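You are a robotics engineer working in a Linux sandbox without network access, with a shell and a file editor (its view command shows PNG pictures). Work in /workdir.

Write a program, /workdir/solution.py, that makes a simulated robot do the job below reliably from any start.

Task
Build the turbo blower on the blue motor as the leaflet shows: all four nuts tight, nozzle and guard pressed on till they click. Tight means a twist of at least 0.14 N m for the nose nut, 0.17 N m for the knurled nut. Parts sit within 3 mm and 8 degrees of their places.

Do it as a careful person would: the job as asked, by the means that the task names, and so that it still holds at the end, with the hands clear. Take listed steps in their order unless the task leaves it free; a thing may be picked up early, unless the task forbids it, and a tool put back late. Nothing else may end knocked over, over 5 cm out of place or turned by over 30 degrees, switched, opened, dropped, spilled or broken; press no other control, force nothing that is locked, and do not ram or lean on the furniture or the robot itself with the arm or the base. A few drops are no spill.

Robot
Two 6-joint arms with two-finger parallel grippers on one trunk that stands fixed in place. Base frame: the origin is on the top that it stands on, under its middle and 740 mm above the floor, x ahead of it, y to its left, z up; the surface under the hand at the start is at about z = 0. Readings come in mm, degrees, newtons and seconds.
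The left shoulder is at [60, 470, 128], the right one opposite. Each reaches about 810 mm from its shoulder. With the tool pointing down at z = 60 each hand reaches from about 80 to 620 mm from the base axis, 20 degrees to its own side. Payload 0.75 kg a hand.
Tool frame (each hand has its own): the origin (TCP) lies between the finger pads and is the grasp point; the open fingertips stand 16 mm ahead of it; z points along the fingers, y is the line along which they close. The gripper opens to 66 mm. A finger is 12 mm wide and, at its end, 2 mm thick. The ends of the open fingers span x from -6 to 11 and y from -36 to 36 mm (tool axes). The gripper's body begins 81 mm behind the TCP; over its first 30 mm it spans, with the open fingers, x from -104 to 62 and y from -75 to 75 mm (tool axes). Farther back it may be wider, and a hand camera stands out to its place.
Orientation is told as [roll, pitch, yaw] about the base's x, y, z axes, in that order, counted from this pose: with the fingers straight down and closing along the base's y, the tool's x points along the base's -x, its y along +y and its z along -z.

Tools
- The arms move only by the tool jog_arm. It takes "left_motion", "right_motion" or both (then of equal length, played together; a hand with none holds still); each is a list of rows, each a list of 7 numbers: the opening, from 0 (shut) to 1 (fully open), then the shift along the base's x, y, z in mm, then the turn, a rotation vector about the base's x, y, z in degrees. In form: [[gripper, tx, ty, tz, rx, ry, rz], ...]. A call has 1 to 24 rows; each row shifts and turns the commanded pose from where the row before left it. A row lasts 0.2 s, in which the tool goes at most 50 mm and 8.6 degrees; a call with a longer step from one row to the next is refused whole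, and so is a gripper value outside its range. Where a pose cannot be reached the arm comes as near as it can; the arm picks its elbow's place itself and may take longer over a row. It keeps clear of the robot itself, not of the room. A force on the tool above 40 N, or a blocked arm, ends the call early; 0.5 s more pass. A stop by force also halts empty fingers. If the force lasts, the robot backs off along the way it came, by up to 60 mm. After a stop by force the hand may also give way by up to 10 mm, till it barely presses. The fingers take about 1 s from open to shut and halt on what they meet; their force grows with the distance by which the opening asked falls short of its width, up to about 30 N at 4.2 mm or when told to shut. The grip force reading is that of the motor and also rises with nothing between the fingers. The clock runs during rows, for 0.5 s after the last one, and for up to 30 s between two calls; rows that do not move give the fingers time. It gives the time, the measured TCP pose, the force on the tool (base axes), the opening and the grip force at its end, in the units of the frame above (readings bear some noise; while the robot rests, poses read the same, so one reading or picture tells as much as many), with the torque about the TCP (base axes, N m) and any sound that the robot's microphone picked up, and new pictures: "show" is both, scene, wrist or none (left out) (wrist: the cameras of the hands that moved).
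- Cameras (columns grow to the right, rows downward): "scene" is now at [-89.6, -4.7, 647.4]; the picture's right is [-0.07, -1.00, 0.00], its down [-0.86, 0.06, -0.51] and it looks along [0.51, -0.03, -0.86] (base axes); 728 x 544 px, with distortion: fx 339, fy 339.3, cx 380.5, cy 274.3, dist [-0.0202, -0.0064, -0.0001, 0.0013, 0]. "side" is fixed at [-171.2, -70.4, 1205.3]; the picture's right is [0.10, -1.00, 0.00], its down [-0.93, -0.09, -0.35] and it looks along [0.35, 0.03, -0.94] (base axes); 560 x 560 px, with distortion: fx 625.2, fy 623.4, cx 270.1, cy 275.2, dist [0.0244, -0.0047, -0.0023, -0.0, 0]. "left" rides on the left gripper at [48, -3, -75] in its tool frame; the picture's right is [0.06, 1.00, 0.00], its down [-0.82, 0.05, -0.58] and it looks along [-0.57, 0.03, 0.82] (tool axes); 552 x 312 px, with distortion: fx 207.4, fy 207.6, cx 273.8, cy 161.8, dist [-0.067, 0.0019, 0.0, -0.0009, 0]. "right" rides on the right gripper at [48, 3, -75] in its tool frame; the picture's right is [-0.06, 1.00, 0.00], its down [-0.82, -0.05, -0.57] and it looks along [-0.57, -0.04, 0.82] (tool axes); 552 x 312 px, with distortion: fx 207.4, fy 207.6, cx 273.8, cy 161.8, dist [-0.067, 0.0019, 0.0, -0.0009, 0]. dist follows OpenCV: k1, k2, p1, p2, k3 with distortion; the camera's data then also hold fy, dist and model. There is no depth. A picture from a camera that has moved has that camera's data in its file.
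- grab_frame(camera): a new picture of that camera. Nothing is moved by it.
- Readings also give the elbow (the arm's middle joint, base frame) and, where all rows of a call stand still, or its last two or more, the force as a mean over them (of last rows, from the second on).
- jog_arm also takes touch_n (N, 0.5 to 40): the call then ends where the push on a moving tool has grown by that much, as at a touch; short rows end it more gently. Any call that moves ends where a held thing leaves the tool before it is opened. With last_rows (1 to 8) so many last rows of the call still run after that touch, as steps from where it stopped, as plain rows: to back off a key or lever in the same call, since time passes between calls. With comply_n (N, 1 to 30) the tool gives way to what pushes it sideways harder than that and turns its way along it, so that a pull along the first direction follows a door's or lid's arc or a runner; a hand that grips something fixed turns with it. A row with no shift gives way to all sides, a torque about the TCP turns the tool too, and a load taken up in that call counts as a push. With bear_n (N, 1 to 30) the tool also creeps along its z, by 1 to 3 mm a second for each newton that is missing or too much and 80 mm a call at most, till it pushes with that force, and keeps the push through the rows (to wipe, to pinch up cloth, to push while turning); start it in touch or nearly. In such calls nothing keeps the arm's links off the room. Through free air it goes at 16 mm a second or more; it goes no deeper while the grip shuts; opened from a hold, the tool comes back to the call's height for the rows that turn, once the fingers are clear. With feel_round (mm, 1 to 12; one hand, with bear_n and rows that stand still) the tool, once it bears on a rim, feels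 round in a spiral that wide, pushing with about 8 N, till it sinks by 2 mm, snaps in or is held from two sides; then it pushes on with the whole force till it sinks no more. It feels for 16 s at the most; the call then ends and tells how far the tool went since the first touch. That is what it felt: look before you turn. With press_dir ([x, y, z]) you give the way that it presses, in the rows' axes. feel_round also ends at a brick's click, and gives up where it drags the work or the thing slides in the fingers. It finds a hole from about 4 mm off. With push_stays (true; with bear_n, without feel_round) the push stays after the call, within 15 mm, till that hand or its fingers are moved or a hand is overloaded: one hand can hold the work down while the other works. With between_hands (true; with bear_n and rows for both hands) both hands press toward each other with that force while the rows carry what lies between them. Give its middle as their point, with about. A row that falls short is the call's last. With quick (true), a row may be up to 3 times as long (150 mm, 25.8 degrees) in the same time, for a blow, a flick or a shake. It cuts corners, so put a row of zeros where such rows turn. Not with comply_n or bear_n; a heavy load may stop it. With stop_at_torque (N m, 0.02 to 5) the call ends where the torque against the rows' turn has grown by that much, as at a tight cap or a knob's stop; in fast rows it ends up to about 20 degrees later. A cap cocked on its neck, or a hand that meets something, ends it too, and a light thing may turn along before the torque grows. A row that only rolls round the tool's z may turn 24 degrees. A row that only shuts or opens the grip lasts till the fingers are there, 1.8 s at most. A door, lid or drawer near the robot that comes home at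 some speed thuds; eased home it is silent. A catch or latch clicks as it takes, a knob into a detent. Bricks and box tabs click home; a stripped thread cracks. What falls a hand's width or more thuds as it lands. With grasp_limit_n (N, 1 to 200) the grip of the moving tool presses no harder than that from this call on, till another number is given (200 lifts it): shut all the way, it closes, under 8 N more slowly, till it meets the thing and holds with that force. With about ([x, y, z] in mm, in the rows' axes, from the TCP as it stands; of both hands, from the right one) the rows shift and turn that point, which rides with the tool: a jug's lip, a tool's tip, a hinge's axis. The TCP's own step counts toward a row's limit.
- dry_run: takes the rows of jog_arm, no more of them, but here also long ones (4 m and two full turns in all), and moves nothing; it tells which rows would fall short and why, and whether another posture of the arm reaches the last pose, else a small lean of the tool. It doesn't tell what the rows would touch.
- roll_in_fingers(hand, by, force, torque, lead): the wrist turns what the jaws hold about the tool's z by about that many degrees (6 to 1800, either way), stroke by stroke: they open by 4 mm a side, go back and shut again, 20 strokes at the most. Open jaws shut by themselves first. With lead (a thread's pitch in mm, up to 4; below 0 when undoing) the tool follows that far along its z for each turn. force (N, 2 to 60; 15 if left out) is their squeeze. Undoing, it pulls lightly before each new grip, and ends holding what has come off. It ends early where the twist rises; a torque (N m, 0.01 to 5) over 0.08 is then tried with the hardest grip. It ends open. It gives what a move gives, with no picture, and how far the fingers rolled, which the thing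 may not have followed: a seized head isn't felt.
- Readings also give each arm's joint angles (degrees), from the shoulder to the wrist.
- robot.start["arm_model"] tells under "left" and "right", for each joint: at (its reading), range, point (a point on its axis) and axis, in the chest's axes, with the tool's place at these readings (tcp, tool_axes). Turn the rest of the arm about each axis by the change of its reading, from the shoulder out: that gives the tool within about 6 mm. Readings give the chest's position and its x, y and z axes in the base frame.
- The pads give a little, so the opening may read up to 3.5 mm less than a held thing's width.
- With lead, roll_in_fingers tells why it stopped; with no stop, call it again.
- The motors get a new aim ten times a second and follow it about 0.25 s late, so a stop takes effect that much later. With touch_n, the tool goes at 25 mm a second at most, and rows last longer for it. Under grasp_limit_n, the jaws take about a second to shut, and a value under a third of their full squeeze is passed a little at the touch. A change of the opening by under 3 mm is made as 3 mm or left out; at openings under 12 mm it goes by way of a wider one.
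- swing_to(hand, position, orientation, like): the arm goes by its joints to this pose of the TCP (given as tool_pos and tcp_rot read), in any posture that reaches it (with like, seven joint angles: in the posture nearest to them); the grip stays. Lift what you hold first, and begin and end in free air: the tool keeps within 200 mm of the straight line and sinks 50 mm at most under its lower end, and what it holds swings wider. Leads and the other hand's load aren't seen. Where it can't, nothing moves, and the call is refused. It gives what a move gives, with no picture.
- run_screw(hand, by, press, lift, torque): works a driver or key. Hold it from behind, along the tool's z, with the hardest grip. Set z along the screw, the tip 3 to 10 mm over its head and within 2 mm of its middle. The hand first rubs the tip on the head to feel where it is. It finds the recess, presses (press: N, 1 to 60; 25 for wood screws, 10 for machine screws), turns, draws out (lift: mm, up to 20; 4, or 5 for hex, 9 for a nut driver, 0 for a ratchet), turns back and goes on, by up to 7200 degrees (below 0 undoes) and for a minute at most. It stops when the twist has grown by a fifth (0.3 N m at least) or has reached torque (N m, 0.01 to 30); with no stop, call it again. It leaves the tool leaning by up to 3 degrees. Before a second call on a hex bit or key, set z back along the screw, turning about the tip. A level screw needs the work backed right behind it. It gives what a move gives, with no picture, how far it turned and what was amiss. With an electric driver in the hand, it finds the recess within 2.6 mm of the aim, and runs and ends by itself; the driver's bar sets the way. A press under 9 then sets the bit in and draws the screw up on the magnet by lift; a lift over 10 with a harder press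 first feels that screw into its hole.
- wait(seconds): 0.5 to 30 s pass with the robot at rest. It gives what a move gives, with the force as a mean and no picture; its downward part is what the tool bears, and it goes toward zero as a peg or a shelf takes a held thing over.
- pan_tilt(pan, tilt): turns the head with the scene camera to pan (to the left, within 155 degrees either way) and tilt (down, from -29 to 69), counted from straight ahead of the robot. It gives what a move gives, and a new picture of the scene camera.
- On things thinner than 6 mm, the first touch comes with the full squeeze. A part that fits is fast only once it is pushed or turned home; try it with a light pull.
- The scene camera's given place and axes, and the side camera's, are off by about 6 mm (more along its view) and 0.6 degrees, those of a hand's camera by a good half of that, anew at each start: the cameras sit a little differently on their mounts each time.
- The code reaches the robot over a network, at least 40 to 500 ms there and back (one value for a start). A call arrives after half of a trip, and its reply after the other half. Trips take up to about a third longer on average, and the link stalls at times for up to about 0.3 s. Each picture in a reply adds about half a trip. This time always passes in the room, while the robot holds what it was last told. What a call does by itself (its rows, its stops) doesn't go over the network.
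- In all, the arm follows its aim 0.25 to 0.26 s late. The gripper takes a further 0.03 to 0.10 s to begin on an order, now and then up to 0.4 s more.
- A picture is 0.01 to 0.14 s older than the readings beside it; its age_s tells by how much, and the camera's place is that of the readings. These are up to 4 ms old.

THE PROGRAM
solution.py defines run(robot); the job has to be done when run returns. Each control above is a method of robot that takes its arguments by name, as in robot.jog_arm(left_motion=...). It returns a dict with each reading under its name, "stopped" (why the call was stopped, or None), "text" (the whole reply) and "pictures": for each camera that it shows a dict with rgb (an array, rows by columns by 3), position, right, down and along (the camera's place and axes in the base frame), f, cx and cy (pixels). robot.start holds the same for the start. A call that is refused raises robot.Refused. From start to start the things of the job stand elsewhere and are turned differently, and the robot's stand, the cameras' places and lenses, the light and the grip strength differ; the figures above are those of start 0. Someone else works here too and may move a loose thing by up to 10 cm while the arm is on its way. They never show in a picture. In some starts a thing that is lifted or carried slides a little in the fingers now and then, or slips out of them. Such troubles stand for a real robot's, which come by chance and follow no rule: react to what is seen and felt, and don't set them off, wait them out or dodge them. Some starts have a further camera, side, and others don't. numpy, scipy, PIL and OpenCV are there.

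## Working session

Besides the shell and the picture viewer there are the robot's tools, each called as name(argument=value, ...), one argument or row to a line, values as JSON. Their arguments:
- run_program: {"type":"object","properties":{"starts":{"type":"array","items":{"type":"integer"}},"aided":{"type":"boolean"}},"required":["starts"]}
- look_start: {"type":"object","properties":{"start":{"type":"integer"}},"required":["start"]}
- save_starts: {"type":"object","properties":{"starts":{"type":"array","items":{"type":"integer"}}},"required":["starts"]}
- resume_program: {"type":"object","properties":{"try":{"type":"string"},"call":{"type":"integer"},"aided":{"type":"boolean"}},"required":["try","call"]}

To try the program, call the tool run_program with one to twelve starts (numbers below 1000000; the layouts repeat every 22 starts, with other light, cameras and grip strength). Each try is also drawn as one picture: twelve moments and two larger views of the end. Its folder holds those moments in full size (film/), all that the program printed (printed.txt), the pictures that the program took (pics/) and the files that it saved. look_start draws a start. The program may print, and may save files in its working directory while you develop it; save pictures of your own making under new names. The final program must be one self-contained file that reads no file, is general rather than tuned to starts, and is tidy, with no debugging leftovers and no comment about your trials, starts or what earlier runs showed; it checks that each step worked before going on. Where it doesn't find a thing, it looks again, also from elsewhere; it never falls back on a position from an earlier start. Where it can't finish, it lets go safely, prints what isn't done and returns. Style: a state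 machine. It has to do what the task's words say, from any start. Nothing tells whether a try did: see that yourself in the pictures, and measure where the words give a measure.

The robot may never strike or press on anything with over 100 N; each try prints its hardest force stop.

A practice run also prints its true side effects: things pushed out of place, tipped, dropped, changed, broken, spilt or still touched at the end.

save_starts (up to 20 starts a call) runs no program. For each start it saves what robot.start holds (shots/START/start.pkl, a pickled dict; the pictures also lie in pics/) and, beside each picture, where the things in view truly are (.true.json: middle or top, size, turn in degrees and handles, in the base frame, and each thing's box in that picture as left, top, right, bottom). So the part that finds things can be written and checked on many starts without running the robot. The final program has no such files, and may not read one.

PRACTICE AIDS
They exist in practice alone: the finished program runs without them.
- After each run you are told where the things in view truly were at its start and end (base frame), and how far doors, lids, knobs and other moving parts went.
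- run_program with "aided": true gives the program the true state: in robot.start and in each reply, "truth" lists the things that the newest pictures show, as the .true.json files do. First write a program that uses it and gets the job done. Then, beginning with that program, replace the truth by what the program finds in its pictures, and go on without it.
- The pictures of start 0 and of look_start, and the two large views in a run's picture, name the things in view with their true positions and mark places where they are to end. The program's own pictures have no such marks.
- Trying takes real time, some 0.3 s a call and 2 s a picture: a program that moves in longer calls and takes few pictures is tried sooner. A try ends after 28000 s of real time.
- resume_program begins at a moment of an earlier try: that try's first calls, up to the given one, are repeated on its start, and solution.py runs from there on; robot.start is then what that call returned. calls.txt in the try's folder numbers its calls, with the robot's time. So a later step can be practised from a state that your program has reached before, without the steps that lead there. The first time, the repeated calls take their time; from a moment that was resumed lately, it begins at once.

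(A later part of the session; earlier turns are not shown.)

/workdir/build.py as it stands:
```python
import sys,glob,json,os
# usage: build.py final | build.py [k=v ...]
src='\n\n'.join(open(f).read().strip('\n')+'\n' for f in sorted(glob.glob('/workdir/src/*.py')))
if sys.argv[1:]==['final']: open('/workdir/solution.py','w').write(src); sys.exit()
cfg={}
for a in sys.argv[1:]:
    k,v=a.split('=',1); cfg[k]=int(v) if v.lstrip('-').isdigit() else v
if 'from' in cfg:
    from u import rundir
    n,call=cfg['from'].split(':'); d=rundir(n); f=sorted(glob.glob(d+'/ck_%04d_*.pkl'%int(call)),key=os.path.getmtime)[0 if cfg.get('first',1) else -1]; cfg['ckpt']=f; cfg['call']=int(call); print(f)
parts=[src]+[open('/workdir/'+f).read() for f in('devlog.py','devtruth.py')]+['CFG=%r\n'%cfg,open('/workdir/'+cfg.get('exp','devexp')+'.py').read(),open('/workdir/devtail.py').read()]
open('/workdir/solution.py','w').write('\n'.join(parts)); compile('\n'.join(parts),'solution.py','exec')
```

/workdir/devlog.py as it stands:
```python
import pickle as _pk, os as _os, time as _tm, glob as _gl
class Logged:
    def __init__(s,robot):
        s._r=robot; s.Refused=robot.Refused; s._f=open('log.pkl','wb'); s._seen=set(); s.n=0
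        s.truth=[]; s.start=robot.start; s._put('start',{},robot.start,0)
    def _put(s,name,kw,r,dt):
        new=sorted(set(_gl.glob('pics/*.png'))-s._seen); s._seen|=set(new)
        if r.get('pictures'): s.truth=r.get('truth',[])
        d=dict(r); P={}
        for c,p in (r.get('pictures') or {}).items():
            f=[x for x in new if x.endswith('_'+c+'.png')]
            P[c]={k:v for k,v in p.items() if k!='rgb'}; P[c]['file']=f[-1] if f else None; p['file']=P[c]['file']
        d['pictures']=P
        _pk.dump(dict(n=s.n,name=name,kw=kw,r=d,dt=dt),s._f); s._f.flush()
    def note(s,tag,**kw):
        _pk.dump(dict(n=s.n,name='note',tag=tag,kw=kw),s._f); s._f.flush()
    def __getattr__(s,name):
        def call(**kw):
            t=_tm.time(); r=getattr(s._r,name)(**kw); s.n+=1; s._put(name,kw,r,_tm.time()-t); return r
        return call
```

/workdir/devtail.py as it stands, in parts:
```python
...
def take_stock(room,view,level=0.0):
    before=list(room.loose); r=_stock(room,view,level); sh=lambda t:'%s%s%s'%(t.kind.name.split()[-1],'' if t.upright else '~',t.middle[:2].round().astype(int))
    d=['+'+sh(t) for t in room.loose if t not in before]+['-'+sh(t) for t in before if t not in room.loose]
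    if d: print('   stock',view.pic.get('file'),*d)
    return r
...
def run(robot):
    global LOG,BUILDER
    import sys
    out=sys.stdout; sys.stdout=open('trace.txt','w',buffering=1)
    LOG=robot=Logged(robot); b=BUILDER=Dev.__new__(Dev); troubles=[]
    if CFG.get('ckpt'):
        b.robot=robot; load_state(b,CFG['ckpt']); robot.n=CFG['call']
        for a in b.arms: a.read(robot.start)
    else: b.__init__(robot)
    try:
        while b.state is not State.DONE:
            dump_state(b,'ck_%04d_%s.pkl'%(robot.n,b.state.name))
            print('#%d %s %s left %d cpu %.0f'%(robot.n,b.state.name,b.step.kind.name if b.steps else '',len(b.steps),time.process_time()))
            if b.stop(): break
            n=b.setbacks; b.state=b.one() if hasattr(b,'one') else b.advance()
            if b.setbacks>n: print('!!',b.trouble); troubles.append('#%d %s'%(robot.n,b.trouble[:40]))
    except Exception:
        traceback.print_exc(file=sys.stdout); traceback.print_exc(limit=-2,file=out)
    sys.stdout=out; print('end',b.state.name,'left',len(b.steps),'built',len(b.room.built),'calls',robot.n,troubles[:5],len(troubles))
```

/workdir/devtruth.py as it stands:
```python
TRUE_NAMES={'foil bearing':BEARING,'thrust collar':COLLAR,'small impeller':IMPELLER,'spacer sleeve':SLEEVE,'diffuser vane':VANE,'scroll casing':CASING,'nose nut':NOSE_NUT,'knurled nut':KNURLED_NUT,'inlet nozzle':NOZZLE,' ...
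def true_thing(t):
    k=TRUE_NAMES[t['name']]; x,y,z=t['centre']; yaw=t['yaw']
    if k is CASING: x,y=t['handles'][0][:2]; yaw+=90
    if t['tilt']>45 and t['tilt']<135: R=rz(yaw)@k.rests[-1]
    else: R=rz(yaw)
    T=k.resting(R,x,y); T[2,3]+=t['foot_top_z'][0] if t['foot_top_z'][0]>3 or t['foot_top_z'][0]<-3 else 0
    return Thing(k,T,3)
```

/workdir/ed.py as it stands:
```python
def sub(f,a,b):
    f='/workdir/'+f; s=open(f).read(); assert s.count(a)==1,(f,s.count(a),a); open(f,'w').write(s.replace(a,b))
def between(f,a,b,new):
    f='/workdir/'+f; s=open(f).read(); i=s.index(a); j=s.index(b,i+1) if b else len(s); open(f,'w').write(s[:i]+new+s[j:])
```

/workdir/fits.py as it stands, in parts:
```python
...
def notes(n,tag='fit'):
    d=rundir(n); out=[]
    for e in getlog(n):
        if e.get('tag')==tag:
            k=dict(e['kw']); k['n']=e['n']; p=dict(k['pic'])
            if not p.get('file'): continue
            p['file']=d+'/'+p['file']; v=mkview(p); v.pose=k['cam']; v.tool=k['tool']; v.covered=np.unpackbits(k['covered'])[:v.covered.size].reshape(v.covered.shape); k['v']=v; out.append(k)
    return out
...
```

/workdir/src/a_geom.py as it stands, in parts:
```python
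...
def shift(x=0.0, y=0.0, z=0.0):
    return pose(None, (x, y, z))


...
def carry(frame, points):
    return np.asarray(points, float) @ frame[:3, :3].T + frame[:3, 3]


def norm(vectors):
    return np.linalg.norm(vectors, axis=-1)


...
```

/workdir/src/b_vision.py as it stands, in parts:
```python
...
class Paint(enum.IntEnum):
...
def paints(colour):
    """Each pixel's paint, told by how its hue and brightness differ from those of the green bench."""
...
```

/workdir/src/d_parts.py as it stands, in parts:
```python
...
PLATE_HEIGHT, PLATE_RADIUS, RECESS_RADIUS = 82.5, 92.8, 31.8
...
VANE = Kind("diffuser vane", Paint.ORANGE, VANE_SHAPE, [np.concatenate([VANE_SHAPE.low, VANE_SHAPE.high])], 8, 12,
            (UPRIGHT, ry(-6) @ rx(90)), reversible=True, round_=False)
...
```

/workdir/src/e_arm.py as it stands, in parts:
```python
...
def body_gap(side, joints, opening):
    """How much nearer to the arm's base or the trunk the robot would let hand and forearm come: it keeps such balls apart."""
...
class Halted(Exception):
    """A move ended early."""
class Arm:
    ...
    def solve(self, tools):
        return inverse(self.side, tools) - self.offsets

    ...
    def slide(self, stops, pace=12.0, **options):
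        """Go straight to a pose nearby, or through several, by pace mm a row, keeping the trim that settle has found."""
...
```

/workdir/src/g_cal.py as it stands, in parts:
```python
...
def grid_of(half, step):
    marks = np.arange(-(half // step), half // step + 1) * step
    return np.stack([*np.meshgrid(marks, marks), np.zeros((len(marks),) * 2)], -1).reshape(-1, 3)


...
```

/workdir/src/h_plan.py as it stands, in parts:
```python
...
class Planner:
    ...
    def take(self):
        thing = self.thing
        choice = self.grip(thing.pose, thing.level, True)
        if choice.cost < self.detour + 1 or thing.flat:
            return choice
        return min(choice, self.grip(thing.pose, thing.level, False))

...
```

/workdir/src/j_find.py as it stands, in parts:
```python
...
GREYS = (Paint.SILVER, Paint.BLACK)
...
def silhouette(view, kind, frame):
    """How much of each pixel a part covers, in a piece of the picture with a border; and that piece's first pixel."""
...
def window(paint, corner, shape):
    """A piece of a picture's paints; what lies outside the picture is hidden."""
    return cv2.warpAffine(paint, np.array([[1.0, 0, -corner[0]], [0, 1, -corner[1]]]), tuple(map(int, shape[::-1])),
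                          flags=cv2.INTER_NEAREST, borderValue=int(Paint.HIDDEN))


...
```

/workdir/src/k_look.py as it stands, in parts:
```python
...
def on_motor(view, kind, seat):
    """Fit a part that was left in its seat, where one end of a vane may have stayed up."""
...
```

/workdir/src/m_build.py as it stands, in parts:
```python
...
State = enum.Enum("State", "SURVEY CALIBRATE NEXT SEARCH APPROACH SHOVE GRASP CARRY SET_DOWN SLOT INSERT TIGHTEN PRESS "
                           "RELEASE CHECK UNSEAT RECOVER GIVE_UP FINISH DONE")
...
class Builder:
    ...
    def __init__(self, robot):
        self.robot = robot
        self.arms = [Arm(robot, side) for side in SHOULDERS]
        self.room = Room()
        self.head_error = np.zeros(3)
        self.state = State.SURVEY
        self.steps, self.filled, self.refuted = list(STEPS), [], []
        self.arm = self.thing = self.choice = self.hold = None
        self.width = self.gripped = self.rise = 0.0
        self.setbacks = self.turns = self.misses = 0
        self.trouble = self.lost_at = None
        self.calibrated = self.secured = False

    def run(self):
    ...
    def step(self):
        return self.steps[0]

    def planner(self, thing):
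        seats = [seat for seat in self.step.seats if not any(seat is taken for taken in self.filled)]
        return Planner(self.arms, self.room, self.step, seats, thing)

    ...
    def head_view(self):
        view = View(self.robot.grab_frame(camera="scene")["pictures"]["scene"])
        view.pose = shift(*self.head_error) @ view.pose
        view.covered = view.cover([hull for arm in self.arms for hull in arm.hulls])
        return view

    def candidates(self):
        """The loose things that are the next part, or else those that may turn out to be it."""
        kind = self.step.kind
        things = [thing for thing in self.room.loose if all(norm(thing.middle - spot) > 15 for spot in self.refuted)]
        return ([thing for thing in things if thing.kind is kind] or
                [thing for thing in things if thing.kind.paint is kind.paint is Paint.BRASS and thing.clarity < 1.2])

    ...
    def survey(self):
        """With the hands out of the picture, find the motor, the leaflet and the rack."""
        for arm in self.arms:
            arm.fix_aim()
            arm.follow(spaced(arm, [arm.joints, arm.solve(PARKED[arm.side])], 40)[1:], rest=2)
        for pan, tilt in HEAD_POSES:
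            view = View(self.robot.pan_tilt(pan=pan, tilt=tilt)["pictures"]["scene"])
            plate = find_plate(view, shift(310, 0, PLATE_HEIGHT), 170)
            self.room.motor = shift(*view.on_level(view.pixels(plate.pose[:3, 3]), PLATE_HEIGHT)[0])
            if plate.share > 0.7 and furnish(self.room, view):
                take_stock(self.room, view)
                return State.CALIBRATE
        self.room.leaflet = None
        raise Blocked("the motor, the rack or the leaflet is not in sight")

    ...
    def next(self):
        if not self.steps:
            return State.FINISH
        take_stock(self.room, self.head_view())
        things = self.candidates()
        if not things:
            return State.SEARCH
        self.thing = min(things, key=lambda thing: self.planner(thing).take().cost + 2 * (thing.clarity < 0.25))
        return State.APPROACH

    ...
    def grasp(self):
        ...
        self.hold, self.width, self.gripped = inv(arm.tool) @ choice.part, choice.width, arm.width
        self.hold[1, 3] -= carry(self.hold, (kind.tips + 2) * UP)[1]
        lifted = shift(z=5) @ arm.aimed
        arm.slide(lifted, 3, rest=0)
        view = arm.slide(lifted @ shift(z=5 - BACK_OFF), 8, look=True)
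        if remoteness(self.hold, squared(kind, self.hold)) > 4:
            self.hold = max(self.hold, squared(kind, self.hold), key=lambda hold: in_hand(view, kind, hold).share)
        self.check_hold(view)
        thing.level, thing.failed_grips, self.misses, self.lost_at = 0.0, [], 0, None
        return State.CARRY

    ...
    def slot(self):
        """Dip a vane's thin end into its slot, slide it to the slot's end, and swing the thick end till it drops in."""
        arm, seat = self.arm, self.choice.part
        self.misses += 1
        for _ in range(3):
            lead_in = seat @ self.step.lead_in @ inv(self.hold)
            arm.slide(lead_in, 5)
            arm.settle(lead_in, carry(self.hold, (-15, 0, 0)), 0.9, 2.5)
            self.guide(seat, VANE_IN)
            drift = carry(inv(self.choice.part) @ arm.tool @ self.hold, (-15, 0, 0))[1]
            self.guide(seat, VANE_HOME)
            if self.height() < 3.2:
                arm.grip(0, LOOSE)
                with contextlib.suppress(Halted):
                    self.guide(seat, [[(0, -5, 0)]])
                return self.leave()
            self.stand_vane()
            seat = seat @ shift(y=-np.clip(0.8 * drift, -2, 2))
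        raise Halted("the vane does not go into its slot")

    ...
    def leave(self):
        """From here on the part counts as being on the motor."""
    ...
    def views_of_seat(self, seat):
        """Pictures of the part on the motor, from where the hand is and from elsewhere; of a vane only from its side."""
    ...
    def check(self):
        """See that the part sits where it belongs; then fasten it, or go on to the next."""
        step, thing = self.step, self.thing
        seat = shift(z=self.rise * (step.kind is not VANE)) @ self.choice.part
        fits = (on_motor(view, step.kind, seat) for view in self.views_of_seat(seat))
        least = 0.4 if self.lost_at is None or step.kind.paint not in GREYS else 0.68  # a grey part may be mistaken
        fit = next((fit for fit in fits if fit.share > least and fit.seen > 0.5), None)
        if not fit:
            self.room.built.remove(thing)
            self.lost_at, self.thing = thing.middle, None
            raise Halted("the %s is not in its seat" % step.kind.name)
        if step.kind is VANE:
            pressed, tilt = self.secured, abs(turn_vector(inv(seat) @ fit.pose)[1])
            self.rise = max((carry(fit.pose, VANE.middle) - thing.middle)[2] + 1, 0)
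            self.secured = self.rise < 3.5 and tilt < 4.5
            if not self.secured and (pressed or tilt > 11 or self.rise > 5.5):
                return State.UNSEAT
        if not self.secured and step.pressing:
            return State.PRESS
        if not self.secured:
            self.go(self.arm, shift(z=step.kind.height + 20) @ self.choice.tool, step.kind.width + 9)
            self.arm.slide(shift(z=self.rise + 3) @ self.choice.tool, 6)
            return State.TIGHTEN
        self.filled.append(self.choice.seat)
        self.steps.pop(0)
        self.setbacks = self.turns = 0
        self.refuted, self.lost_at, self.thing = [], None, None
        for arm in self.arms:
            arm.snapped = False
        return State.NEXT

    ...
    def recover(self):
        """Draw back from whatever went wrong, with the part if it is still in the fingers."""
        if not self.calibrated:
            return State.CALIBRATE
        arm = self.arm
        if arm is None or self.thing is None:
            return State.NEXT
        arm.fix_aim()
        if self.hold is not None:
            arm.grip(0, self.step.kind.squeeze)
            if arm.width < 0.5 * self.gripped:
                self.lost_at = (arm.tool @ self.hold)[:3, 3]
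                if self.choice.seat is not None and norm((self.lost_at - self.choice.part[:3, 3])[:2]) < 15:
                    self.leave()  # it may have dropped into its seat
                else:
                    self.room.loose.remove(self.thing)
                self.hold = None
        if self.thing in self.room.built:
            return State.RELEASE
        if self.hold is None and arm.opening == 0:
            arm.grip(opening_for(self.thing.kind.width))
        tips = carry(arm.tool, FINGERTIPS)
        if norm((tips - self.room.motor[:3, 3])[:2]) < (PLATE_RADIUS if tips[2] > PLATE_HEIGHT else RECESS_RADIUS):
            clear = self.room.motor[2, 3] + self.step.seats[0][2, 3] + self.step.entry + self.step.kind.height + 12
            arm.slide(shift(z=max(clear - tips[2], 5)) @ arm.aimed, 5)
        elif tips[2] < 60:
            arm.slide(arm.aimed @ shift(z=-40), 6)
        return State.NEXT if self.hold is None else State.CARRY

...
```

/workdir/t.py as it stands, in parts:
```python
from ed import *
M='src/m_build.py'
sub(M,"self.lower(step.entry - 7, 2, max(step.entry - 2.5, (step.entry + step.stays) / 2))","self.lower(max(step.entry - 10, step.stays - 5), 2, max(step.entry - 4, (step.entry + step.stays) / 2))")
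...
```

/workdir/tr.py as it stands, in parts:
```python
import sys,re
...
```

```bash
cd /workdir && python tr.py 47_44 all 158 215 | cut -c1-230 | head -75
```

```text
 #158 r rows 38 w 20.5 gf 0 F [0. 4. 5.] at [200. 106. 77.]
 examine diffuser vane share 0.78 n 36 seen 1.00 [0.3 -0.1 -0.4 0. 0. 2.] at [217.4 117.3 11.4] TRUE c[221. 117. 12.] z[0. 24.] yaw 32 tilt 0
#158 GRASP diffuser vane left 13 cpu 48
 #159 r rows 6 w 20.5 gf 0 F [0. 0. 5.] rel [-0.2 0.9 -17.9 0.2 0.3 0.2]
 sharpen diffuser vane share 0.85 n 39 seen 1.00 [0.2 -0.4 -0.8 0. -0. 0.2] at [217.8 117.1 10.6] TRUE c[221. 117. 12.] z[0. 24.] yaw 32 tilt 0
 #160 r rows 4 w 20.5 gf 0 F [-4. -17. 2.] rel [0.3 -0. -2.1 0.3 0.5 -0.3]
 #161 r rows 2 w 20.5 gf 0 F [-1. -3. 2.] rel [-0.5 1.1 2.4 0.3 0.5 -0.1]
 #162 r rows 2 w 20.5 gf 0 F [-3. -22. -0.] rel [-1.3 1. 2.4 0. 0.4 -0.1]
 #163 r rows 2 w 20.5 gf 0 F [-3. -23. -1.] rel [0.6 -0.8 -1.5 0.2 0.6 0.]
 #164 r rows 3 w 7.4 gf 33 F [-3. -20. 1.] rel [-0.1 -1.5 -1.4 0.3 0.4 -0.4]
 #165 r rows 2 w 7.4 gf 33 F [1. 0. -9.] rel [-0.1 -1.6 -4. 0.3 0.2 -0.4]
 #166 r rows 8 w 7.4 gf 33 F [3. 15. -5.] rel [0.1 0.9 -53. -0.2 0.2 -0.3]
 in_hand diffuser vane share 0.70 n 32 seen 1.00 [-0.1 -0.3 0.1 -0.5 0. 1.8] near 0.70 far 0.54 [2.4 -0.1 -0.9 -0.4 -5.7 1.6] at [203.5 105.9 60.2] TRUE c[207. 106. 60.] z[48. 73.] yaw 33 tilt 1
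#166 CARRY diffuser vane left 13 cpu 48
 #167 r rows 22 w 7.4 gf 33 F [1. 4. 9.] rel [13.2 -0.7 21.3 0.2 -8.6 -0.1]
 in_hand diffuser vane share 0.54 n 25 seen 1.00 [1.1 0.3 0.4 0.4 0.1 -1.3] near 0.54 far 0.67 [5.5 -0.2 0.8 -0.2 4.9 0.9] at [328.8 -107.8 109.8] TRUE c[336. -112. 102.] z[83. 121.] yaw -32 tilt 41
#167 SLOT diffuser vane left 13 cpu 49
 #168 r rows 3 w 7.1 gf 33 F [5. 5. 15.] rel [17.6 1.1 19.1 0.8 -9.5 0.]
 #169 r rows 2 w 6.2 gf 33 F [6. 6. 16.] rel [12.7 0.4 14.3 0.7 -8. 0.1]
 #170 r rows 2 w 5.9 gf 33 F [4. 4. 11.] rel [8.8 0.1 13.6 0.6 -7.7 0.5]
 #171 r rows 2 w 5.9 gf 32 F [-1. 1. 12.] rel [7.2 0.2 13.3 0.6 -7.6 0.6]
 #172 r rows 2 w 5.6 gf 33 F [-2. 5. 13.] rel [8.2 -0. 13. 0.4 -7.4 0.8]
 #173 r rows 2 w 5.6 gf 33 F [-3. 2. 12.] rel [10.2 -0. 12.5 0.4 -7.2 0.8]
 #174 r rows 5 w 5.3 gf 33 F [1. 2. 16.] rel [16.4 0.7 10.3 1.1 -7.5 -0.1]
 #175 r rows 7 w 4.7 gf 33 F [-5. -7. 8.] rel [-2.2 0.2 4.1 0.6 -7. 0.4]
 #176 r rows 5 w 4.7 gf 34 F [2. 17. 5.] rel [-7. -0.2 -0.3 0.5 -5.4 0.6]
 #177 r rows 4 w 4.7 gf 33 F [-0. 14. 8.] rel [-9. 0.8 0.9 1.2 1.7 0.9]
 #178 r rows 5 w 4.7 gf 33 F [6. 15. 2.] rel [-0.5 -0.3 -3.8 0.3 1.1 0.1]
 #179 r rows 3 w 5.3 gf 5 F [5. 15. 2.] rel [-0.3 0. -3.7 0.5 1.1 0.1]
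 #180 r rows 3 w 5.3 gf 6 F [-4. 0. 12.] rel [-0.1 -0. -3.8 0.6 1.1 0.1]
#180 RELEASE diffuser vane left 13 cpu 49
 #181 r rows 3 w 16.4 gf 0 F [-2. -4. -2.] at [315. -99. 99.]
 #182 r rows 4 w 16.4 gf 0 F [0. 2. -9.] at [316. -99. 118.]
#182 CHECK diffuser vane left 13 cpu 49
 #183 r rows 11 w 66.0 gf 0 F [8. 12. 1.] at [261. -163. 155.]
 on_motor diffuser vane share 0.26 n 12 seen 0.82 [-1.8 0.6 6.5 -0.6 9.9 -0.4] at [319.6 -99.9 94.1] TRUE c[311. -95. 96.] z[84. 108.] yaw 152 tilt 180
 #184 r rows 23 w 66.0 gf 0 F [4. 2. -5.] at [291. -471. 290.]
 #185 l rows 21 w 65.7 gf 0 F [-14. 21. -5.] at [402. -62. 143.]
 on_motor diffuser vane share 0.29 n 16 seen 1.00 [2.5 -0.2 3.3 -0. -6.9 -0.2] at [319.8 -101.1 91.] TRUE c[311. -95. 96.] z[84. 108.] yaw 152 tilt 180
!! the diffuser vane is not in its seat
#185 RECOVER diffuser vane left 13 cpu 49
#185 NEXT diffuser vane left 13 cpu 49
#186 APPROACH diffuser vane left 13 cpu 51
 #187 l rows 23 w 20.1 gf 0 F [12. -5. -2.] at [342. 449. 80.]
 examine diffuser vane share 0.78 n 62 seen 1.00 [-0.6 -0.4 0.1 -0.1 -0.1 7.7] at [353.4 459.8 11.9] TRUE c[358. 457. 12.] z[0. 24.] yaw 52 tilt 0
#187 GRASP diffuser vane left 13 cpu 52
 #188 l rows 6 w 20.1 gf 0 F [1. -1. 6.] rel [0.7 0.3 -18.1 0.2 0.1 0.]
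 sharpen diffuser vane share 0.87 n 58 seen 1.00 [-0.6 -0. 0.5 -0. -0.1 0.1] at [353. 459.2 12.4] TRUE c[358. 457. 12.] z[0. 24.] yaw 52 tilt 0
 #189 l rows 4 w 20.1 gf 0 F [1. -2. 7.] rel [0.1 0.7 -0.6 0.1 -0. 0.]
 #190 l rows 3 w 7.4 gf 33 F [-0. -2. 9.] rel [0.2 0.9 -0.2 0.1 -0. 0.]
 #191 l rows 2 w 7.4 gf 33 F [1. 1. -11.] rel [-2.6 0.5 -4.7 -0.2 0.1 0.]
 #192 l rows 8 w 7.4 gf 33 F [3. 1. -9.] rel [-2.3 0.4 -55.3 -0. 0.3 0.]
 in_hand diffuser vane share 0.58 n 39 seen 1.00 [0.4 -0. 0.3 -0.7 -0.5 1.6] near 0.58 far 0.76 [3.7 -0.1 -0.5 -1.1 -14.8 1.1] at [342.8 446.6 64.6] TRUE c[348. 444. 64.] z[52. 76.] yaw 54 tilt 1
#192 CARRY diffuser vane left 13 cpu 52
 #194 l rows 31 w 7.4 gf 33 F [10. -22. 0.] rel [10.2 0.3 20.9 0. -7.9 0.1]
 in_hand diffuser vane share 0.54 n 36 seen 1.00 [0.5 0.2 -0. 0.5 -0.8 -0.3] near 0.54 far 0.64 [3. 0.1 -0.1 0.1 -15.7 -0.6] at [280. -89.7 108.6] TRUE c[281. -90. 111.] z[97. 125.] yaw -81 tilt 8
#194 SLOT diffuser vane left 13 cpu 53
 #195 l rows 3 w 7.4 gf 33 F [-5. 11. 1.] rel [10.2 -0.3 15.8 0.2 -8.3 0.]
 #196 l rows 5 w 7.4 gf 34 F [2. -3. 7.] rel [10.4 -0.6 5.1 -0. -8. -0.]
 #197 l rows 7 w 7.4 gf 33 F [10. -26. -1.] rel [-0. -0. 5.2 -0.1 -8.3 -0.]
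 #198 l rows 5 w 7.1 gf 33 F [10. -21. -1.] rel [-0.7 0.1 5.1 0.1 -7.7 0.1]
 #199 l rows 4 w 7.1 gf 33 F [-8. 19. -3.] rel [-0.9 0.3 0.7 0. -0.4 0.3]
 #200 l rows 5 w 7.1 gf 33 F [1. 3. 7.] rel [-0.6 0.5 0.6 0.1 -0.1 -0.1]
 #201 l rows 3 w 7.8 gf 6 F [-3. 11. 1.] rel [0.7 0.5 0.6 0.2 -0.4 -0.1]
 #202 l rows 3 w 7.8 gf 6 F [1. -1. 6.] rel [0.8 0.2 -2.9 0.2 -0.4 0.]
#202 RELEASE diffuser vane left 13 cpu 53
 #203 l rows 3 w 16.7 gf 0 F [4. -8. 11.] at [276. -85. 101.]
 #204 l rows 4 w 17.1 gf 0 F [1. -2. -7.] at [276. -85. 127.]
#204 CHECK diffuser vane left 13 cpu 53
 #205 l rows 9 w 65.7 gf 0 F [5. -24. 1.] at [201. -122. 131.]
 on_motor diffuser vane share 0.59 n 33 seen 1.00 [-2.9 0.1 -1.1 -0.2 7.6 0.2] at [278.1 -79.9 86.6] TRUE c[279. -82. 88.] z[76. 100.] yaw -82 tilt 0
#205 PRESS diffuser vane left 13 cpu 53
 #207 l rows 26 w 65.7 gf 0 F [11. -2. 6.] tips [-542.5 94. 197.6] tilt 0
 #208 r rows 19 w 2.8 gf 0 F [-7. -13. -1.] tips [1.6 2.1 39.3] tilt 0
 #209 r rows 3 w 2.8 gf 0 F [1. 0. 5.] tips [0.6 1.3 31.8] tilt 1
```

```bash
cd /workdir && python - <<'EOF'
from ed import *
f='src/m_build.py'
sub(f,"        self.calibrated = self.secured = False\n","        self.calibrated = self.secured = self.dropped = False\n")
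sub(f,'''    def candidates(self):
''','''    def scan(self, view):
        """Take stock of the bench, and of the motor's plate too while a part is missing."""
        take_stock(self.room, view)
        missing = sum(step.kind is self.step.kind for step in self.steps) > len(self.candidates())
        if self.lost_at is not None and missing:
            take_stock(self.room, view, PLATE_HEIGHT)

    def candidates(self):
''')
sub(f,'''        take_stock(self.room, self.head_view())
        things = self.candidates()
        if not things:
            return State.SEARCH
        self.thing = min(things, key=lambda thing: self.planner(thing).take().cost + 2 * (thing.clarity < 0.25))
''','''        self.scan(self.head_view())
        things = self.candidates()
        if not things:
            return State.SEARCH
        things = [thing for thing in things if thing.level] or things  # what lies on the plate is in the way
        self.thing = min(things, key=lambda thing: self.planner(thing).take().cost + 2 * (thing.clarity < 0.25))
''')
sub(f,'''        take_stock(self.room, view)
        places = grid_of(600, 20) + (0, 0, 10)
''','''        self.scan(view)
        places = grid_of(600, 20) + (0, 0, 10)
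        if self.lost_at is not None:
            places = np.concatenate([places, carry(self.room.motor, grid_of(PLATE_RADIUS, 14) + (0, 0, 10))])
''')
sub(f,'''            take_stock(self.room, view)
            if self.lost_at is not None:
                take_stock(self.room, view, PLATE_HEIGHT)
''','''            self.scan(view)
''')
sub(f,"thing.level, thing.failed_grips, self.misses, self.lost_at = 0.0, [], 0, None","thing.level, thing.failed_grips, self.misses, self.dropped = 0.0, [], 0, False")
between(f,"        fits = (on_motor(view, step.kind, seat)","        if step.kind is VANE:\n            pressed",'''        least = 0.68 if self.dropped and step.kind.paint in GREYS else 0.4  # the empty seat may pass for a grey part
        views = []
        for view in self.views_of_seat(seat):
            fit = on_motor(view, step.kind, seat)
            if fit.share > least and fit.seen > 0.5:
                break
            views.append(view)
        else:
            self.room.built.remove(thing)
            self.lost_at, self.thing = thing.middle, None
            for view in views:
                self.scan(view)
            raise Halted("the %s is not in its seat" % step.kind.name)
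''')
sub(f,"        self.refuted, self.lost_at, self.thing = [], None, None\n","        self.refuted, self.thing = [], None\n        if step.kind not in [later.kind for later in self.steps]:\n            self.lost_at = None\n")
sub(f,"                    self.leave()  # it may have dropped into its seat\n","                    self.leave()\n                    self.dropped = True  # perhaps into its seat\n")
sub(f,"            arm.slide(arm.aimed @ shift(z=-40), 6)\n","""            retreats = arm.aimed @ shift(z=-40), shift(z=40) @ arm.aimed
            arm.slide(max(retreats, key=lambda tool: min(body_gap(arm.side, arm.solve(tool), arm.opening), 0)), 6)
""")
EOF
grep -n "def grid_of" -A6 src/a_geom.py; sed -i 's/        for a in b.arms: a.read(robot.start)/        for a in b.arms: a.read(robot.start)\n        b.__dict__.setdefault("dropped",False)/' devtail.py; cat fits.py | head -30; cat vs2.py | head -40
```

```text
from dv import *
import sys
KN={k.name:k for k in KINDS}
def notes(n,tag='fit'):
    d=rundir(n); out=[]
    for e in getlog(n):
        if e.get('tag')==tag:
            k=dict(e['kw']); k['n']=e['n']; p=dict(k['pic'])
            if not p.get('file'): continue
            p['file']=d+'/'+p['file']; v=mkview(p); v.pose=k['cam']; v.tool=k['tool']; v.covered=np.unpackbits(k['covered'])[:v.covered.size].reshape(v.covered.shape); k['v']=v; out.append(k)
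    return out
if __name__=='__main__':
    ims=[]
    for n in sys.argv[1].split(','):
      for k in notes(n):
        if len(sys.argv)>2 and not all(w in k['fn']+k['kind'] for w in sys.argv[2].split(',')): continue
        if len(sys.argv)>3 and not int(sys.argv[3])<=k['n']<=int(sys.argv[4]): continue
        im=fitsize(overlay(k['v'],[(KN[k['kind']].shape,k['pose'])],5,10),330,330); cv2.putText(im,'%d %.2f'%(k['n'],k['share']),(0,14),0,.5,(255,255,255)); ims.append(im)
    save('a',grid(ims[:20],5))
import sys,re,glob
import numpy as np
R=[]
for d in sorted(glob.glob('runs/%03d_start*'%int(sys.argv[1]))):
    L=open(d+'/trace.txt').read().split('\n')
    for i,l in enumerate(L):
        if re.match(r'#\d+ SLOT',l):
            j=i+1
            while not L[j].startswith(('#','!!')): j+=1
            C=[(int(re.search(r'rows (\d+)',x).group(1)),np.array(re.search(r'rel \[([^\]]*)\]',x).group(1).split(),float),x.split()[1]) for x in L[i+1:j] if 'rel [' in x]
            ends=[k-1 for k,c in enumerate(C) if c[0]>=12]
            if C[-1][0]<12: ends.append(len(C)-1)
            for n,k in enumerate(ends):
                ok=k==len(C)-1
                R.append((d.split('start')[1],l.split()[0],n,ok,C[k][2],np.array([c[1][:3] for c in C[k-6:k+1]])))
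R.sort(key=lambda r:r[5][1][1])
for r in R:
    a=r[5]
    if not r[3] or abs(a[1][1])>1.3 or a[6][2]>1.2: print('%2s %4s %d %s %s hover y %.1f z %.1f | dip y %.1f z %.1f | sw y %.1f z %.1f| fwd %.1f %.1f %.1f | end %.1f %.1f %.1f'%(r[0],r[1],r[2],'ok ' if r[3] else 'BAD',r[4],a[0][1],a[0][2],a[1][1],a[1][2],a[2][1],a[2][2],*a[3],*a[6]))
A=np.array([r[5] for r in R if r[3]]); print('ok mean',A.mean(0).round(1).tolist(),'std',A.std(0).round(1).tolist())
```

```bash
cd /workdir && grep -n "def grid_of" -A6 src/*.py; python fits.py 47_44 in_hand,vane 140 260
```

```text
src/g_cal.py:3:def grid_of(half, step):
src/g_cal.py-4-    marks = np.arange(-(half // step), half // step + 1) * step
src/g_cal.py-5-    return np.stack([*np.meshgrid(marks, marks), np.zeros((len(marks),) * 2)], -1).reshape(-1, 3)
src/g_cal.py-6-
src/g_cal.py-7-
src/g_cal.py-8-def shifted(frame, offsets):
src/g_cal.py-9-    frames = np.repeat(frame[None], len(offsets), 0)
```

View /workdir/v/a.png

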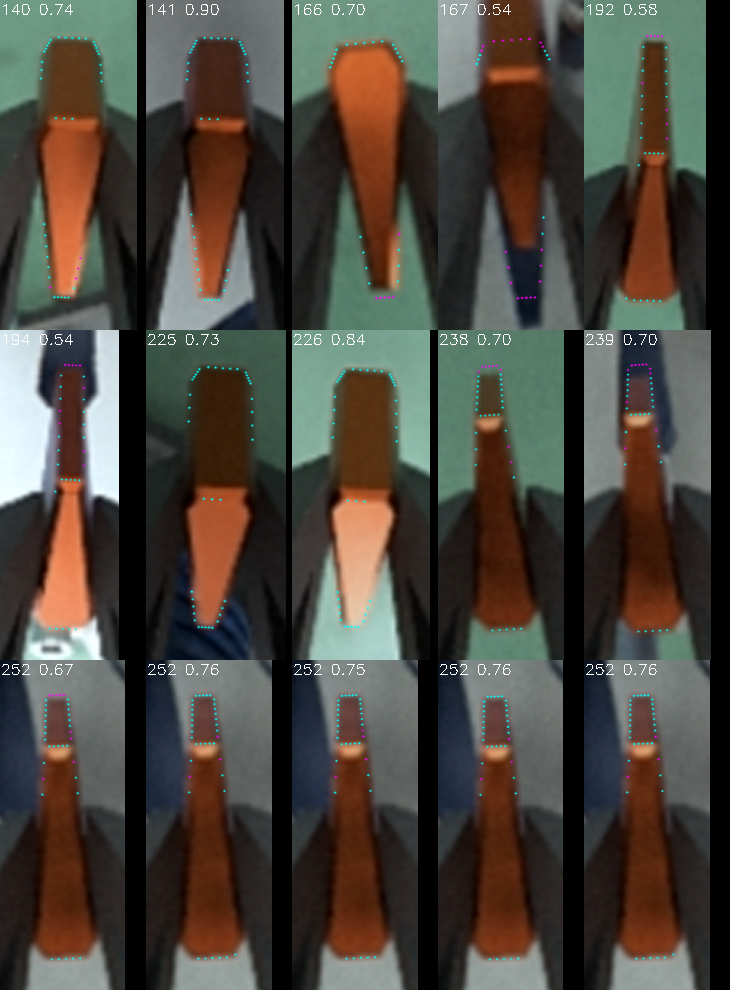

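```bash
cd /workdir && cat > vend.py <<'EOF'
from fits import *
import glob,pickle
out=[]
for d in sorted(glob.glob('runs/04[047]_start*')):
    n=d[6:8]+'_'+d.split('start')[1]
    try: K=notes(n)
    except Exception as e: print(n,e); continue
    seen=set()
    for k in K:
        if k['fn']!='in_hand' or 'vane' not in k['kind'] or k['n'] in seen: continue
        seen.add(k['n']); v=k['v']
        mask,corner=silhouette(v,VANE,k['pose']); P=window(paints(v.colour),corner,mask.shape)
        own=(P==Paint.ORANGE)|(P==Paint.RED)
        rows=np.flatnonzero((mask>0.6).any(1)); has=(own&(mask>0.6))[rows].any(1)
        top=np.argmax(has); bot=np.argmax(has[::-1])
        mid=carry(k['pose'],VANE.middle)
        T=[x for x in k['truth'] if TRUE_NAMES.get(x['name']) is VANE]
        x=min(T,key=lambda x:norm(np.array(x['centre'])-mid)) if T else None
        tilt=np.degrees(np.arccos(abs(k['pose'][2,2])))
        tt=min(x['tilt'],180-x['tilt']) if x else -1
        out.append((n,k['n'],len(rows),top,bot,k['share'],tilt,tt,norm(np.array(x['centre'])-mid) if x else -1))
pickle.dump(out,open('vend.pkl','wb'))
A=np.array([o[2:] for o in out]); print(len(A),np.percentile(A[:,1],[50,90,95,99]),np.percentile(A[:,2],[50,90,95,99]))
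for o in out:
    if max(o[3:5])>7 or (abs(o[6]-o[7])>9 and o[8]<20): print('%s #%d rows %d top %d bot %d share %.2f tilt %.0f true %.0f d %.0f'%o)
EOF
time python vend.py
```

```text
Traceback (most recent call last):
  File "/workdir/vend.py", line 17, in <module>
    T=[x for x in k['truth'] if TRUE_NAMES.get(x['name']) is VANE]
                                ^^^^^^^^^^
NameError: name 'TRUE_NAMES' is not defined

real	0m1.798s
user	0m1.614s
sys	0m0.281s
```

```bash
cd /workdir && sed -i "s/TRUE_NAMES.get(x\['name'\]) is VANE/'vane' in x['name']/" vend.py && time python vend.py
```

```text
613 [ 2. 10. 12. 14.] [1. 2. 3. 4.]
40_13 #120 rows 75 top 13 bot 0 share 0.73 tilt 8 true 8 d 6
40_14 #109 rows 77 top 9 bot 0 share 0.67 tilt 8 true 7 d 4
40_14 #130 rows 79 top 13 bot 1 share 0.76 tilt 8 true 8 d 3
40_15 #110 rows 73 top 11 bot 0 share 0.72 tilt 8 true 7 d 4
40_15 #153 rows 74 top 11 bot 0 share 0.67 tilt 8 true 8 d 3
40_16 #162 rows 76 top 9 bot 1 share 0.84 tilt 0 true 0 d 8
40_16 #177 rows 80 top 14 bot 1 share 0.59 tilt 0 true 0 d 8
40_16 #178 rows 79 top 12 bot 1 share 0.56 tilt 8 true 8 d 10
40_16 #203 rows 78 top 2 bot 0 share 0.55 tilt 2 true 12 d 7
40_16 #257 rows 80 top 10 bot 3 share 0.60 tilt 1 true 0 d 9
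40_16 #258 rows 80 top 11 bot 1 share 0.60 tilt 8 true 8 d 9
40_17 #101 rows 81 top 12 bot 0 share 0.73 tilt 8 true 8 d 6
40_17 #171 rows 80 top 12 bot 0 share 0.66 tilt 8 true 8 d 7
40_17 #281 rows 75 top 8 bot 0 share 0.67 tilt 8 true 9 d 6
40_19 #151 rows 75 top 10 bot 1 share 0.64 tilt 8 true 7 d 4
40_19 #195 rows 74 top 8 bot 1 share 0.76 tilt 8 true 7 d 4
40_2 #143 rows 81 top 13 bot 1 share 0.69 tilt 8 true 8 d 2
40_20 #108 rows 77 top 13 bot 0 share 0.72 tilt 8 true 7 d 2
40_6 #143 rows 75 top 9 bot 1 share 0.60 tilt 0 true 0 d 3
40_6 #145 rows 74 top 8 bot 2 share 0.70 tilt 9 true 9 d 2
40_6 #198 rows 82 top 17 bot 0 share 0.57 tilt 7 true 10 d 4
40_6 #233 rows 83 top 8 bot 1 share 0.49 tilt 1 true 2 d 2
40_6 #234 rows 82 top 8 bot 0 share 0.55 tilt 7 true 11 d 2
40_6 #318 rows 78 top 9 bot 4 share 0.65 tilt 8 true 9 d 3
40_6 #331 rows 78 top 10 bot 0 share 0.83 tilt 1 true 0 d 2
40_8 #101 rows 86 top 14 bot 0 share 0.73 tilt 8 true 7 d 7
40_8 #293 rows 74 top 8 bot 1 share 0.64 tilt 8 true 8 d 7
44_21 #91 rows 85 top 12 bot 0 share 0.78 tilt 8 true 8 d 2
44_21 #116 rows 87 top 12 bot 0 share 0.67 tilt 8 true 8 d 2
44_21 #210 rows 37 top 3 bot 0 share 0.51 tilt 1 true 14 d 5
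44_21 #225 rows 84 top 12 bot 0 share 0.73 tilt 8 true 7 d 3
44_22 #116 rows 80 top 11 bot 0 share 0.81 tilt 8 true 8 d 3
44_22 #133 rows 79 top 11 bot 0 share 0.75 tilt 1 true 0 d 2
44_22 #148 rows 78 top 5 bot 8 share 0.37 tilt 8 true 7 d 7
44_22 #163 rows 89 top 15 bot 0 share 0.62 tilt 5 true 0 d 5
44_22 #177 rows 85 top 11 bot 1 share 0.64 tilt 0 true 0 d 2
44_22 #190 rows 85 top 11 bot 0 share 0.70 tilt 0 true 0 d 3
44_22 #195 rows 86 top 10 bot 1 share 0.66 tilt 0 true 1 d 3
44_22 #206 rows 81 top 13 bot 0 share 0.51 tilt 8 true 9 d 2
44_22 #312 rows 81 top 11 bot 1 share 0.64 tilt 0 true 0 d 2
44_22 #313 rows 81 top 12 bot 2 share 0.75 tilt 8 true 8 d 3
44_23 #141 rows 79 top 10 bot 0 share 0.82 tilt 8 true 8 d 4
44_23 #164 rows 87 top 8 bot 1 share 0.75 tilt 1 true 0 d 3
44_23 #166 rows 87 top 12 bot 1 share 0.72 tilt 8 true 7 d 3
44_25 #117 rows 81 top 12 bot 0 share 0.60 tilt 8 true 8 d 5
44_25 #167 rows 81 top 8 bot 0 share 0.81 tilt 8 true 8 d 5
44_26 #125 rows 83 top 13 bot 1 share 0.79 tilt 8 true 8 d 3
44_26 #149 rows 80 top 13 bot 0 share 0.73 tilt 9 true 8 d 2
44_26 #231 rows 81 top 12 bot 1 share 0.82 tilt 8 true 8 d 3
44_27 #90 rows 76 top 11 bot 0 share 0.73 tilt 8 true 7 d 5
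44_27 #109 rows 76 top 10 bot 0 share 0.76 tilt 8 true 7 d 6
44_27 #191 rows 78 top 9 bot 0 share 0.78 tilt 8 true 8 d 6
44_27 #240 rows 48 top 0 bot 1 share 0.44 tilt 3 true 20 d 5
44_27 #253 rows 84 top 11 bot 1 share 0.69 tilt 8 true 7 d 7
44_29 #120 rows 75 top 11 bot 1 share 0.54 tilt 8 true 8 d 4
44_29 #229 rows 75 top 14 bot 0 share 0.61 tilt 8 true 8 d 4
44_31 #113 rows 84 top 13 bot 0 share 0.78 tilt 9 true 8 d 4
44_31 #135 rows 86 top 12 bot 1 share 0.69 tilt 1 true 0 d 3
44_31 #137 rows 85 top 13 bot 0 share 0.64 tilt 8 true 9 d 4
44_31 #237 rows 73 top 0 bot 2 share 0.15 tilt 2 true 13 d 3
44_32 #298 rows 71 top 9 bot 1 share 0.72 tilt 8 true 8 d 7
44_34 #96 rows 81 top 12 bot 1 share 0.63 tilt 8 true 7 d 5
44_34 #130 rows 79 top 8 bot 1 share 0.76 tilt 1 true 0 d 5
44_34 #154 rows 78 top 10 bot 0 share 0.66 tilt 8 true 10 d 3
44_34 #180 rows 79 top 10 bot 0 share 0.72 tilt 8 true 8 d 4
44_34 #285 rows 83 top 5 bot 8 share 0.48 tilt 1 true 8 d 6
44_40 #91 rows 81 top 11 bot 1 share 0.64 tilt 8 true 7 d 5
44_40 #279 rows 81 top 12 bot 0 share 0.76 tilt 8 true 7 d 5
47_41 #111 rows 79 top 12 bot 0 share 0.63 tilt 8 true 7 d 5
47_41 #157 rows 80 top 9 bot 1 share 0.81 tilt 1 true 0 d 3
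47_41 #158 rows 80 top 12 bot 1 share 0.69 tilt 8 true 8 d 4
47_41 #222 rows 79 top 11 bot 1 share 0.66 tilt 8 true 7 d 4
47_42 #143 rows 80 top 12 bot 0 share 0.57 tilt 8 true 7 d 1
47_42 #163 rows 85 top 13 bot 0 share 0.61 tilt 1 true 7 d 3
47_42 #164 rows 85 top 15 bot 0 share 0.61 tilt 8 true 15 d 3
47_43 #115 rows 86 top 14 bot 0 share 0.72 tilt 0 true 3 d 0
47_43 #116 rows 85 top 14 bot 0 share 0.55 tilt 8 true 11 d 2
47_43 #140 rows 85 top 17 bot 0 share 0.78 tilt 8 true 9 d 2
47_43 #193 rows 85 top 10 bot 0 share 0.66 tilt 8 true 10 d 1
47_44 #121 rows 79 top 12 bot 1 share 0.69 tilt 8 true 8 d 4
47_44 #167 rows 72 top 0 bot 14 share 0.54 tilt 8 true 41 d 11
47_45 #126 rows 78 top 13 bot 0 share 0.58 tilt 8 true 10 d 3
47_45 #205 rows 78 top 10 bot 1 share 0.61 tilt 1 true 1 d 2
47_45 #206 rows 78 top 13 bot 1 share 0.64 tilt 8 true 8 d 3
47_45 #277 rows 77 top 8 bot 0 share 0.69 tilt 8 true 8 d 3
47_47 #93 rows 81 top 13 bot 0 share 0.76 tilt 8 true 8 d 3
47_47 #138 rows 82 top 12 bot 0 share 0.72 tilt 8 true 7 d 4
47_47 #181 rows 83 top 13 bot 0 share 0.66 tilt 8 true 8 d 4
47_47 #238 rows 76 top 8 bot 1 share 0.68 tilt 8 true 9 d 4
47_48 #96 rows 88 top 13 bot 1 share 0.51 tilt 8 true 7 d 3
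47_48 #143 rows 87 top 14 bot 0 share 0.69 tilt 8 true 7 d 3
47_48 #252 rows 71 top 7 bot 0 share 0.24 tilt 2 true 12 d 2
47_49 #89 rows 84 top 14 bot 0 share 0.73 tilt 8 true 7 d 6
47_49 #114 rows 83 top 13 bot 1 share 0.66 tilt 8 true 8 d 6
47_49 #183 rows 76 top 2 bot 1 share 0.60 tilt 1 true 12 d 7
47_50 #144 rows 78 top 9 bot 0 share 0.54 tilt 1 true 0 d 3
47_50 #146 rows 78 top 10 bot 1 share 0.57 tilt 8 true 9 d 1
47_50 #205 rows 76 top 15 bot 0 share 0.72 tilt 8 true 8 d 4
47_50 #230 rows 86 top 17 bot 0 share 0.51 tilt 9 true 1 d 5
47_50 #243 rows 78 top 8 bot 0 share 0.67 tilt 1 true 1 d 2
47_51 #85 rows 74 top 11 bot 1 share 0.66 tilt 8 true 8 d 4
47_51 #242 rows 29 top 1 bot 0 share 0.48 tilt 0 true 13 d 6
47_52 #256 rows 77 top 0 bot 0 share 0.70 tilt 1 true 10 d 9
real	0m40.454s
user	0m37.224s
sys	0m1.846s
```

```bash
cd /workdir && cat devexp.py; python build.py from=47_44:182 until=12
```

```text
class Dev(Builder):
    def stop(s): return len(s.steps)<=CFG.get('until',-1) or s.state.name in CFG.get('stop','').split(',')
/workdir/runs/047_start44/ck_0182_CHECK.pkl
```

resume_program(
  try="runs/047_start44",
  call=182,
  aided=true,
)

```text
start 44: the program ran to its end; ended at 541 s after 32 calls; force stops 0; side effects: none; picture: runs/048_start44/film.png
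truly, at the start (base frame, mm): foil bearing middle [425.0, 78.0, 11.0], turned -8.0 degrees; thrust collar middle [321.0, 387.0, 8.0], turned 58.0 degrees; small impeller middle [230.0, 233.0, 23.0], turned 158.0 degrees; spacer sleeve middle [196.0, -67.0, 8.0], turned -18.0 degrees; diffuser vane middle [303.0, 62.0, 12.0], turned 120.0 degrees; diffuser vane middle [298.0, 180.0, 12.0], turned 89.0 degrees; diffuser vane middle [221.0, 117.0, 12.0], turned 32.0 degrees; diffuser vane middle [358.0, 457.0, 12.0], turned 52.0 degrees; diffuser vane middle [317.0, 266.0, 12.0], turned 115.0 degrees; diffuser vane middle [288.0, 119.0, 12.0], turned 63.0 degrees; diffuser vane middle [429.0, 279.0, 12.0], turned -137.0 degrees; scroll casing middle [380.0, -275.0, 35.0], turned 177.0 degrees; nose nut middle [131.0, 197.0, 10.0], turned -84.0 degrees; knurled nut middle [223.0, -298.0, 9.0], turned -41.0 degrees; knurled nut middle [262.0, -202.0, 9.0], turned -178.0 degrees; knurled nut middle [108.0, -344.0, 9.0], turned 106.0 degrees
truly, at the end (base frame, mm): foil bearing middle [320.0, -50.0, 59.0], turned 23.0 degrees; thrust collar middle [320.0, -50.0, 78.0], turned -146.0 degrees; small impeller middle [230.0, 233.0, 23.0], turned 158.0 degrees; spacer sleeve middle [196.0, -67.0, 8.0], turned -18.0 degrees; diffuser vane middle [303.0, 62.0, 12.0], turned 120.0 degrees; diffuser vane middle [269.0, -38.0, 88.0], turned -133.0 degrees; diffuser vane middle [371.0, -38.0, 88.0], turned 74.0 degrees; diffuser vane middle [358.0, 457.0, 12.0], turned 52.0 degrees; diffuser vane middle [297.0, -3.0, 88.0], turned 176.0 degrees; diffuser vane middle [342.0, -3.0, 88.0], turned 124.0 degrees; diffuser vane middle [429.0, 279.0, 12.0], turned -137.0 degrees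; scroll casing middle [380.0, -275.0, 35.0], turned 177.0 degrees; nose nut middle [131.0, 197.0, 10.0], turned -84.0 degrees; knurled nut middle [223.0, -298.0, 9.0], turned -41.0 degrees; knurled nut middle [262.0, -202.0, 9.0], turned -178.0 degrees; knurled nut middle [108.0, -344.0, 9.0], turned 106.0 degrees
end NEXT left 12 built 6 calls 214 ['#185 the diffuser vane is not in its seat'] 1
```

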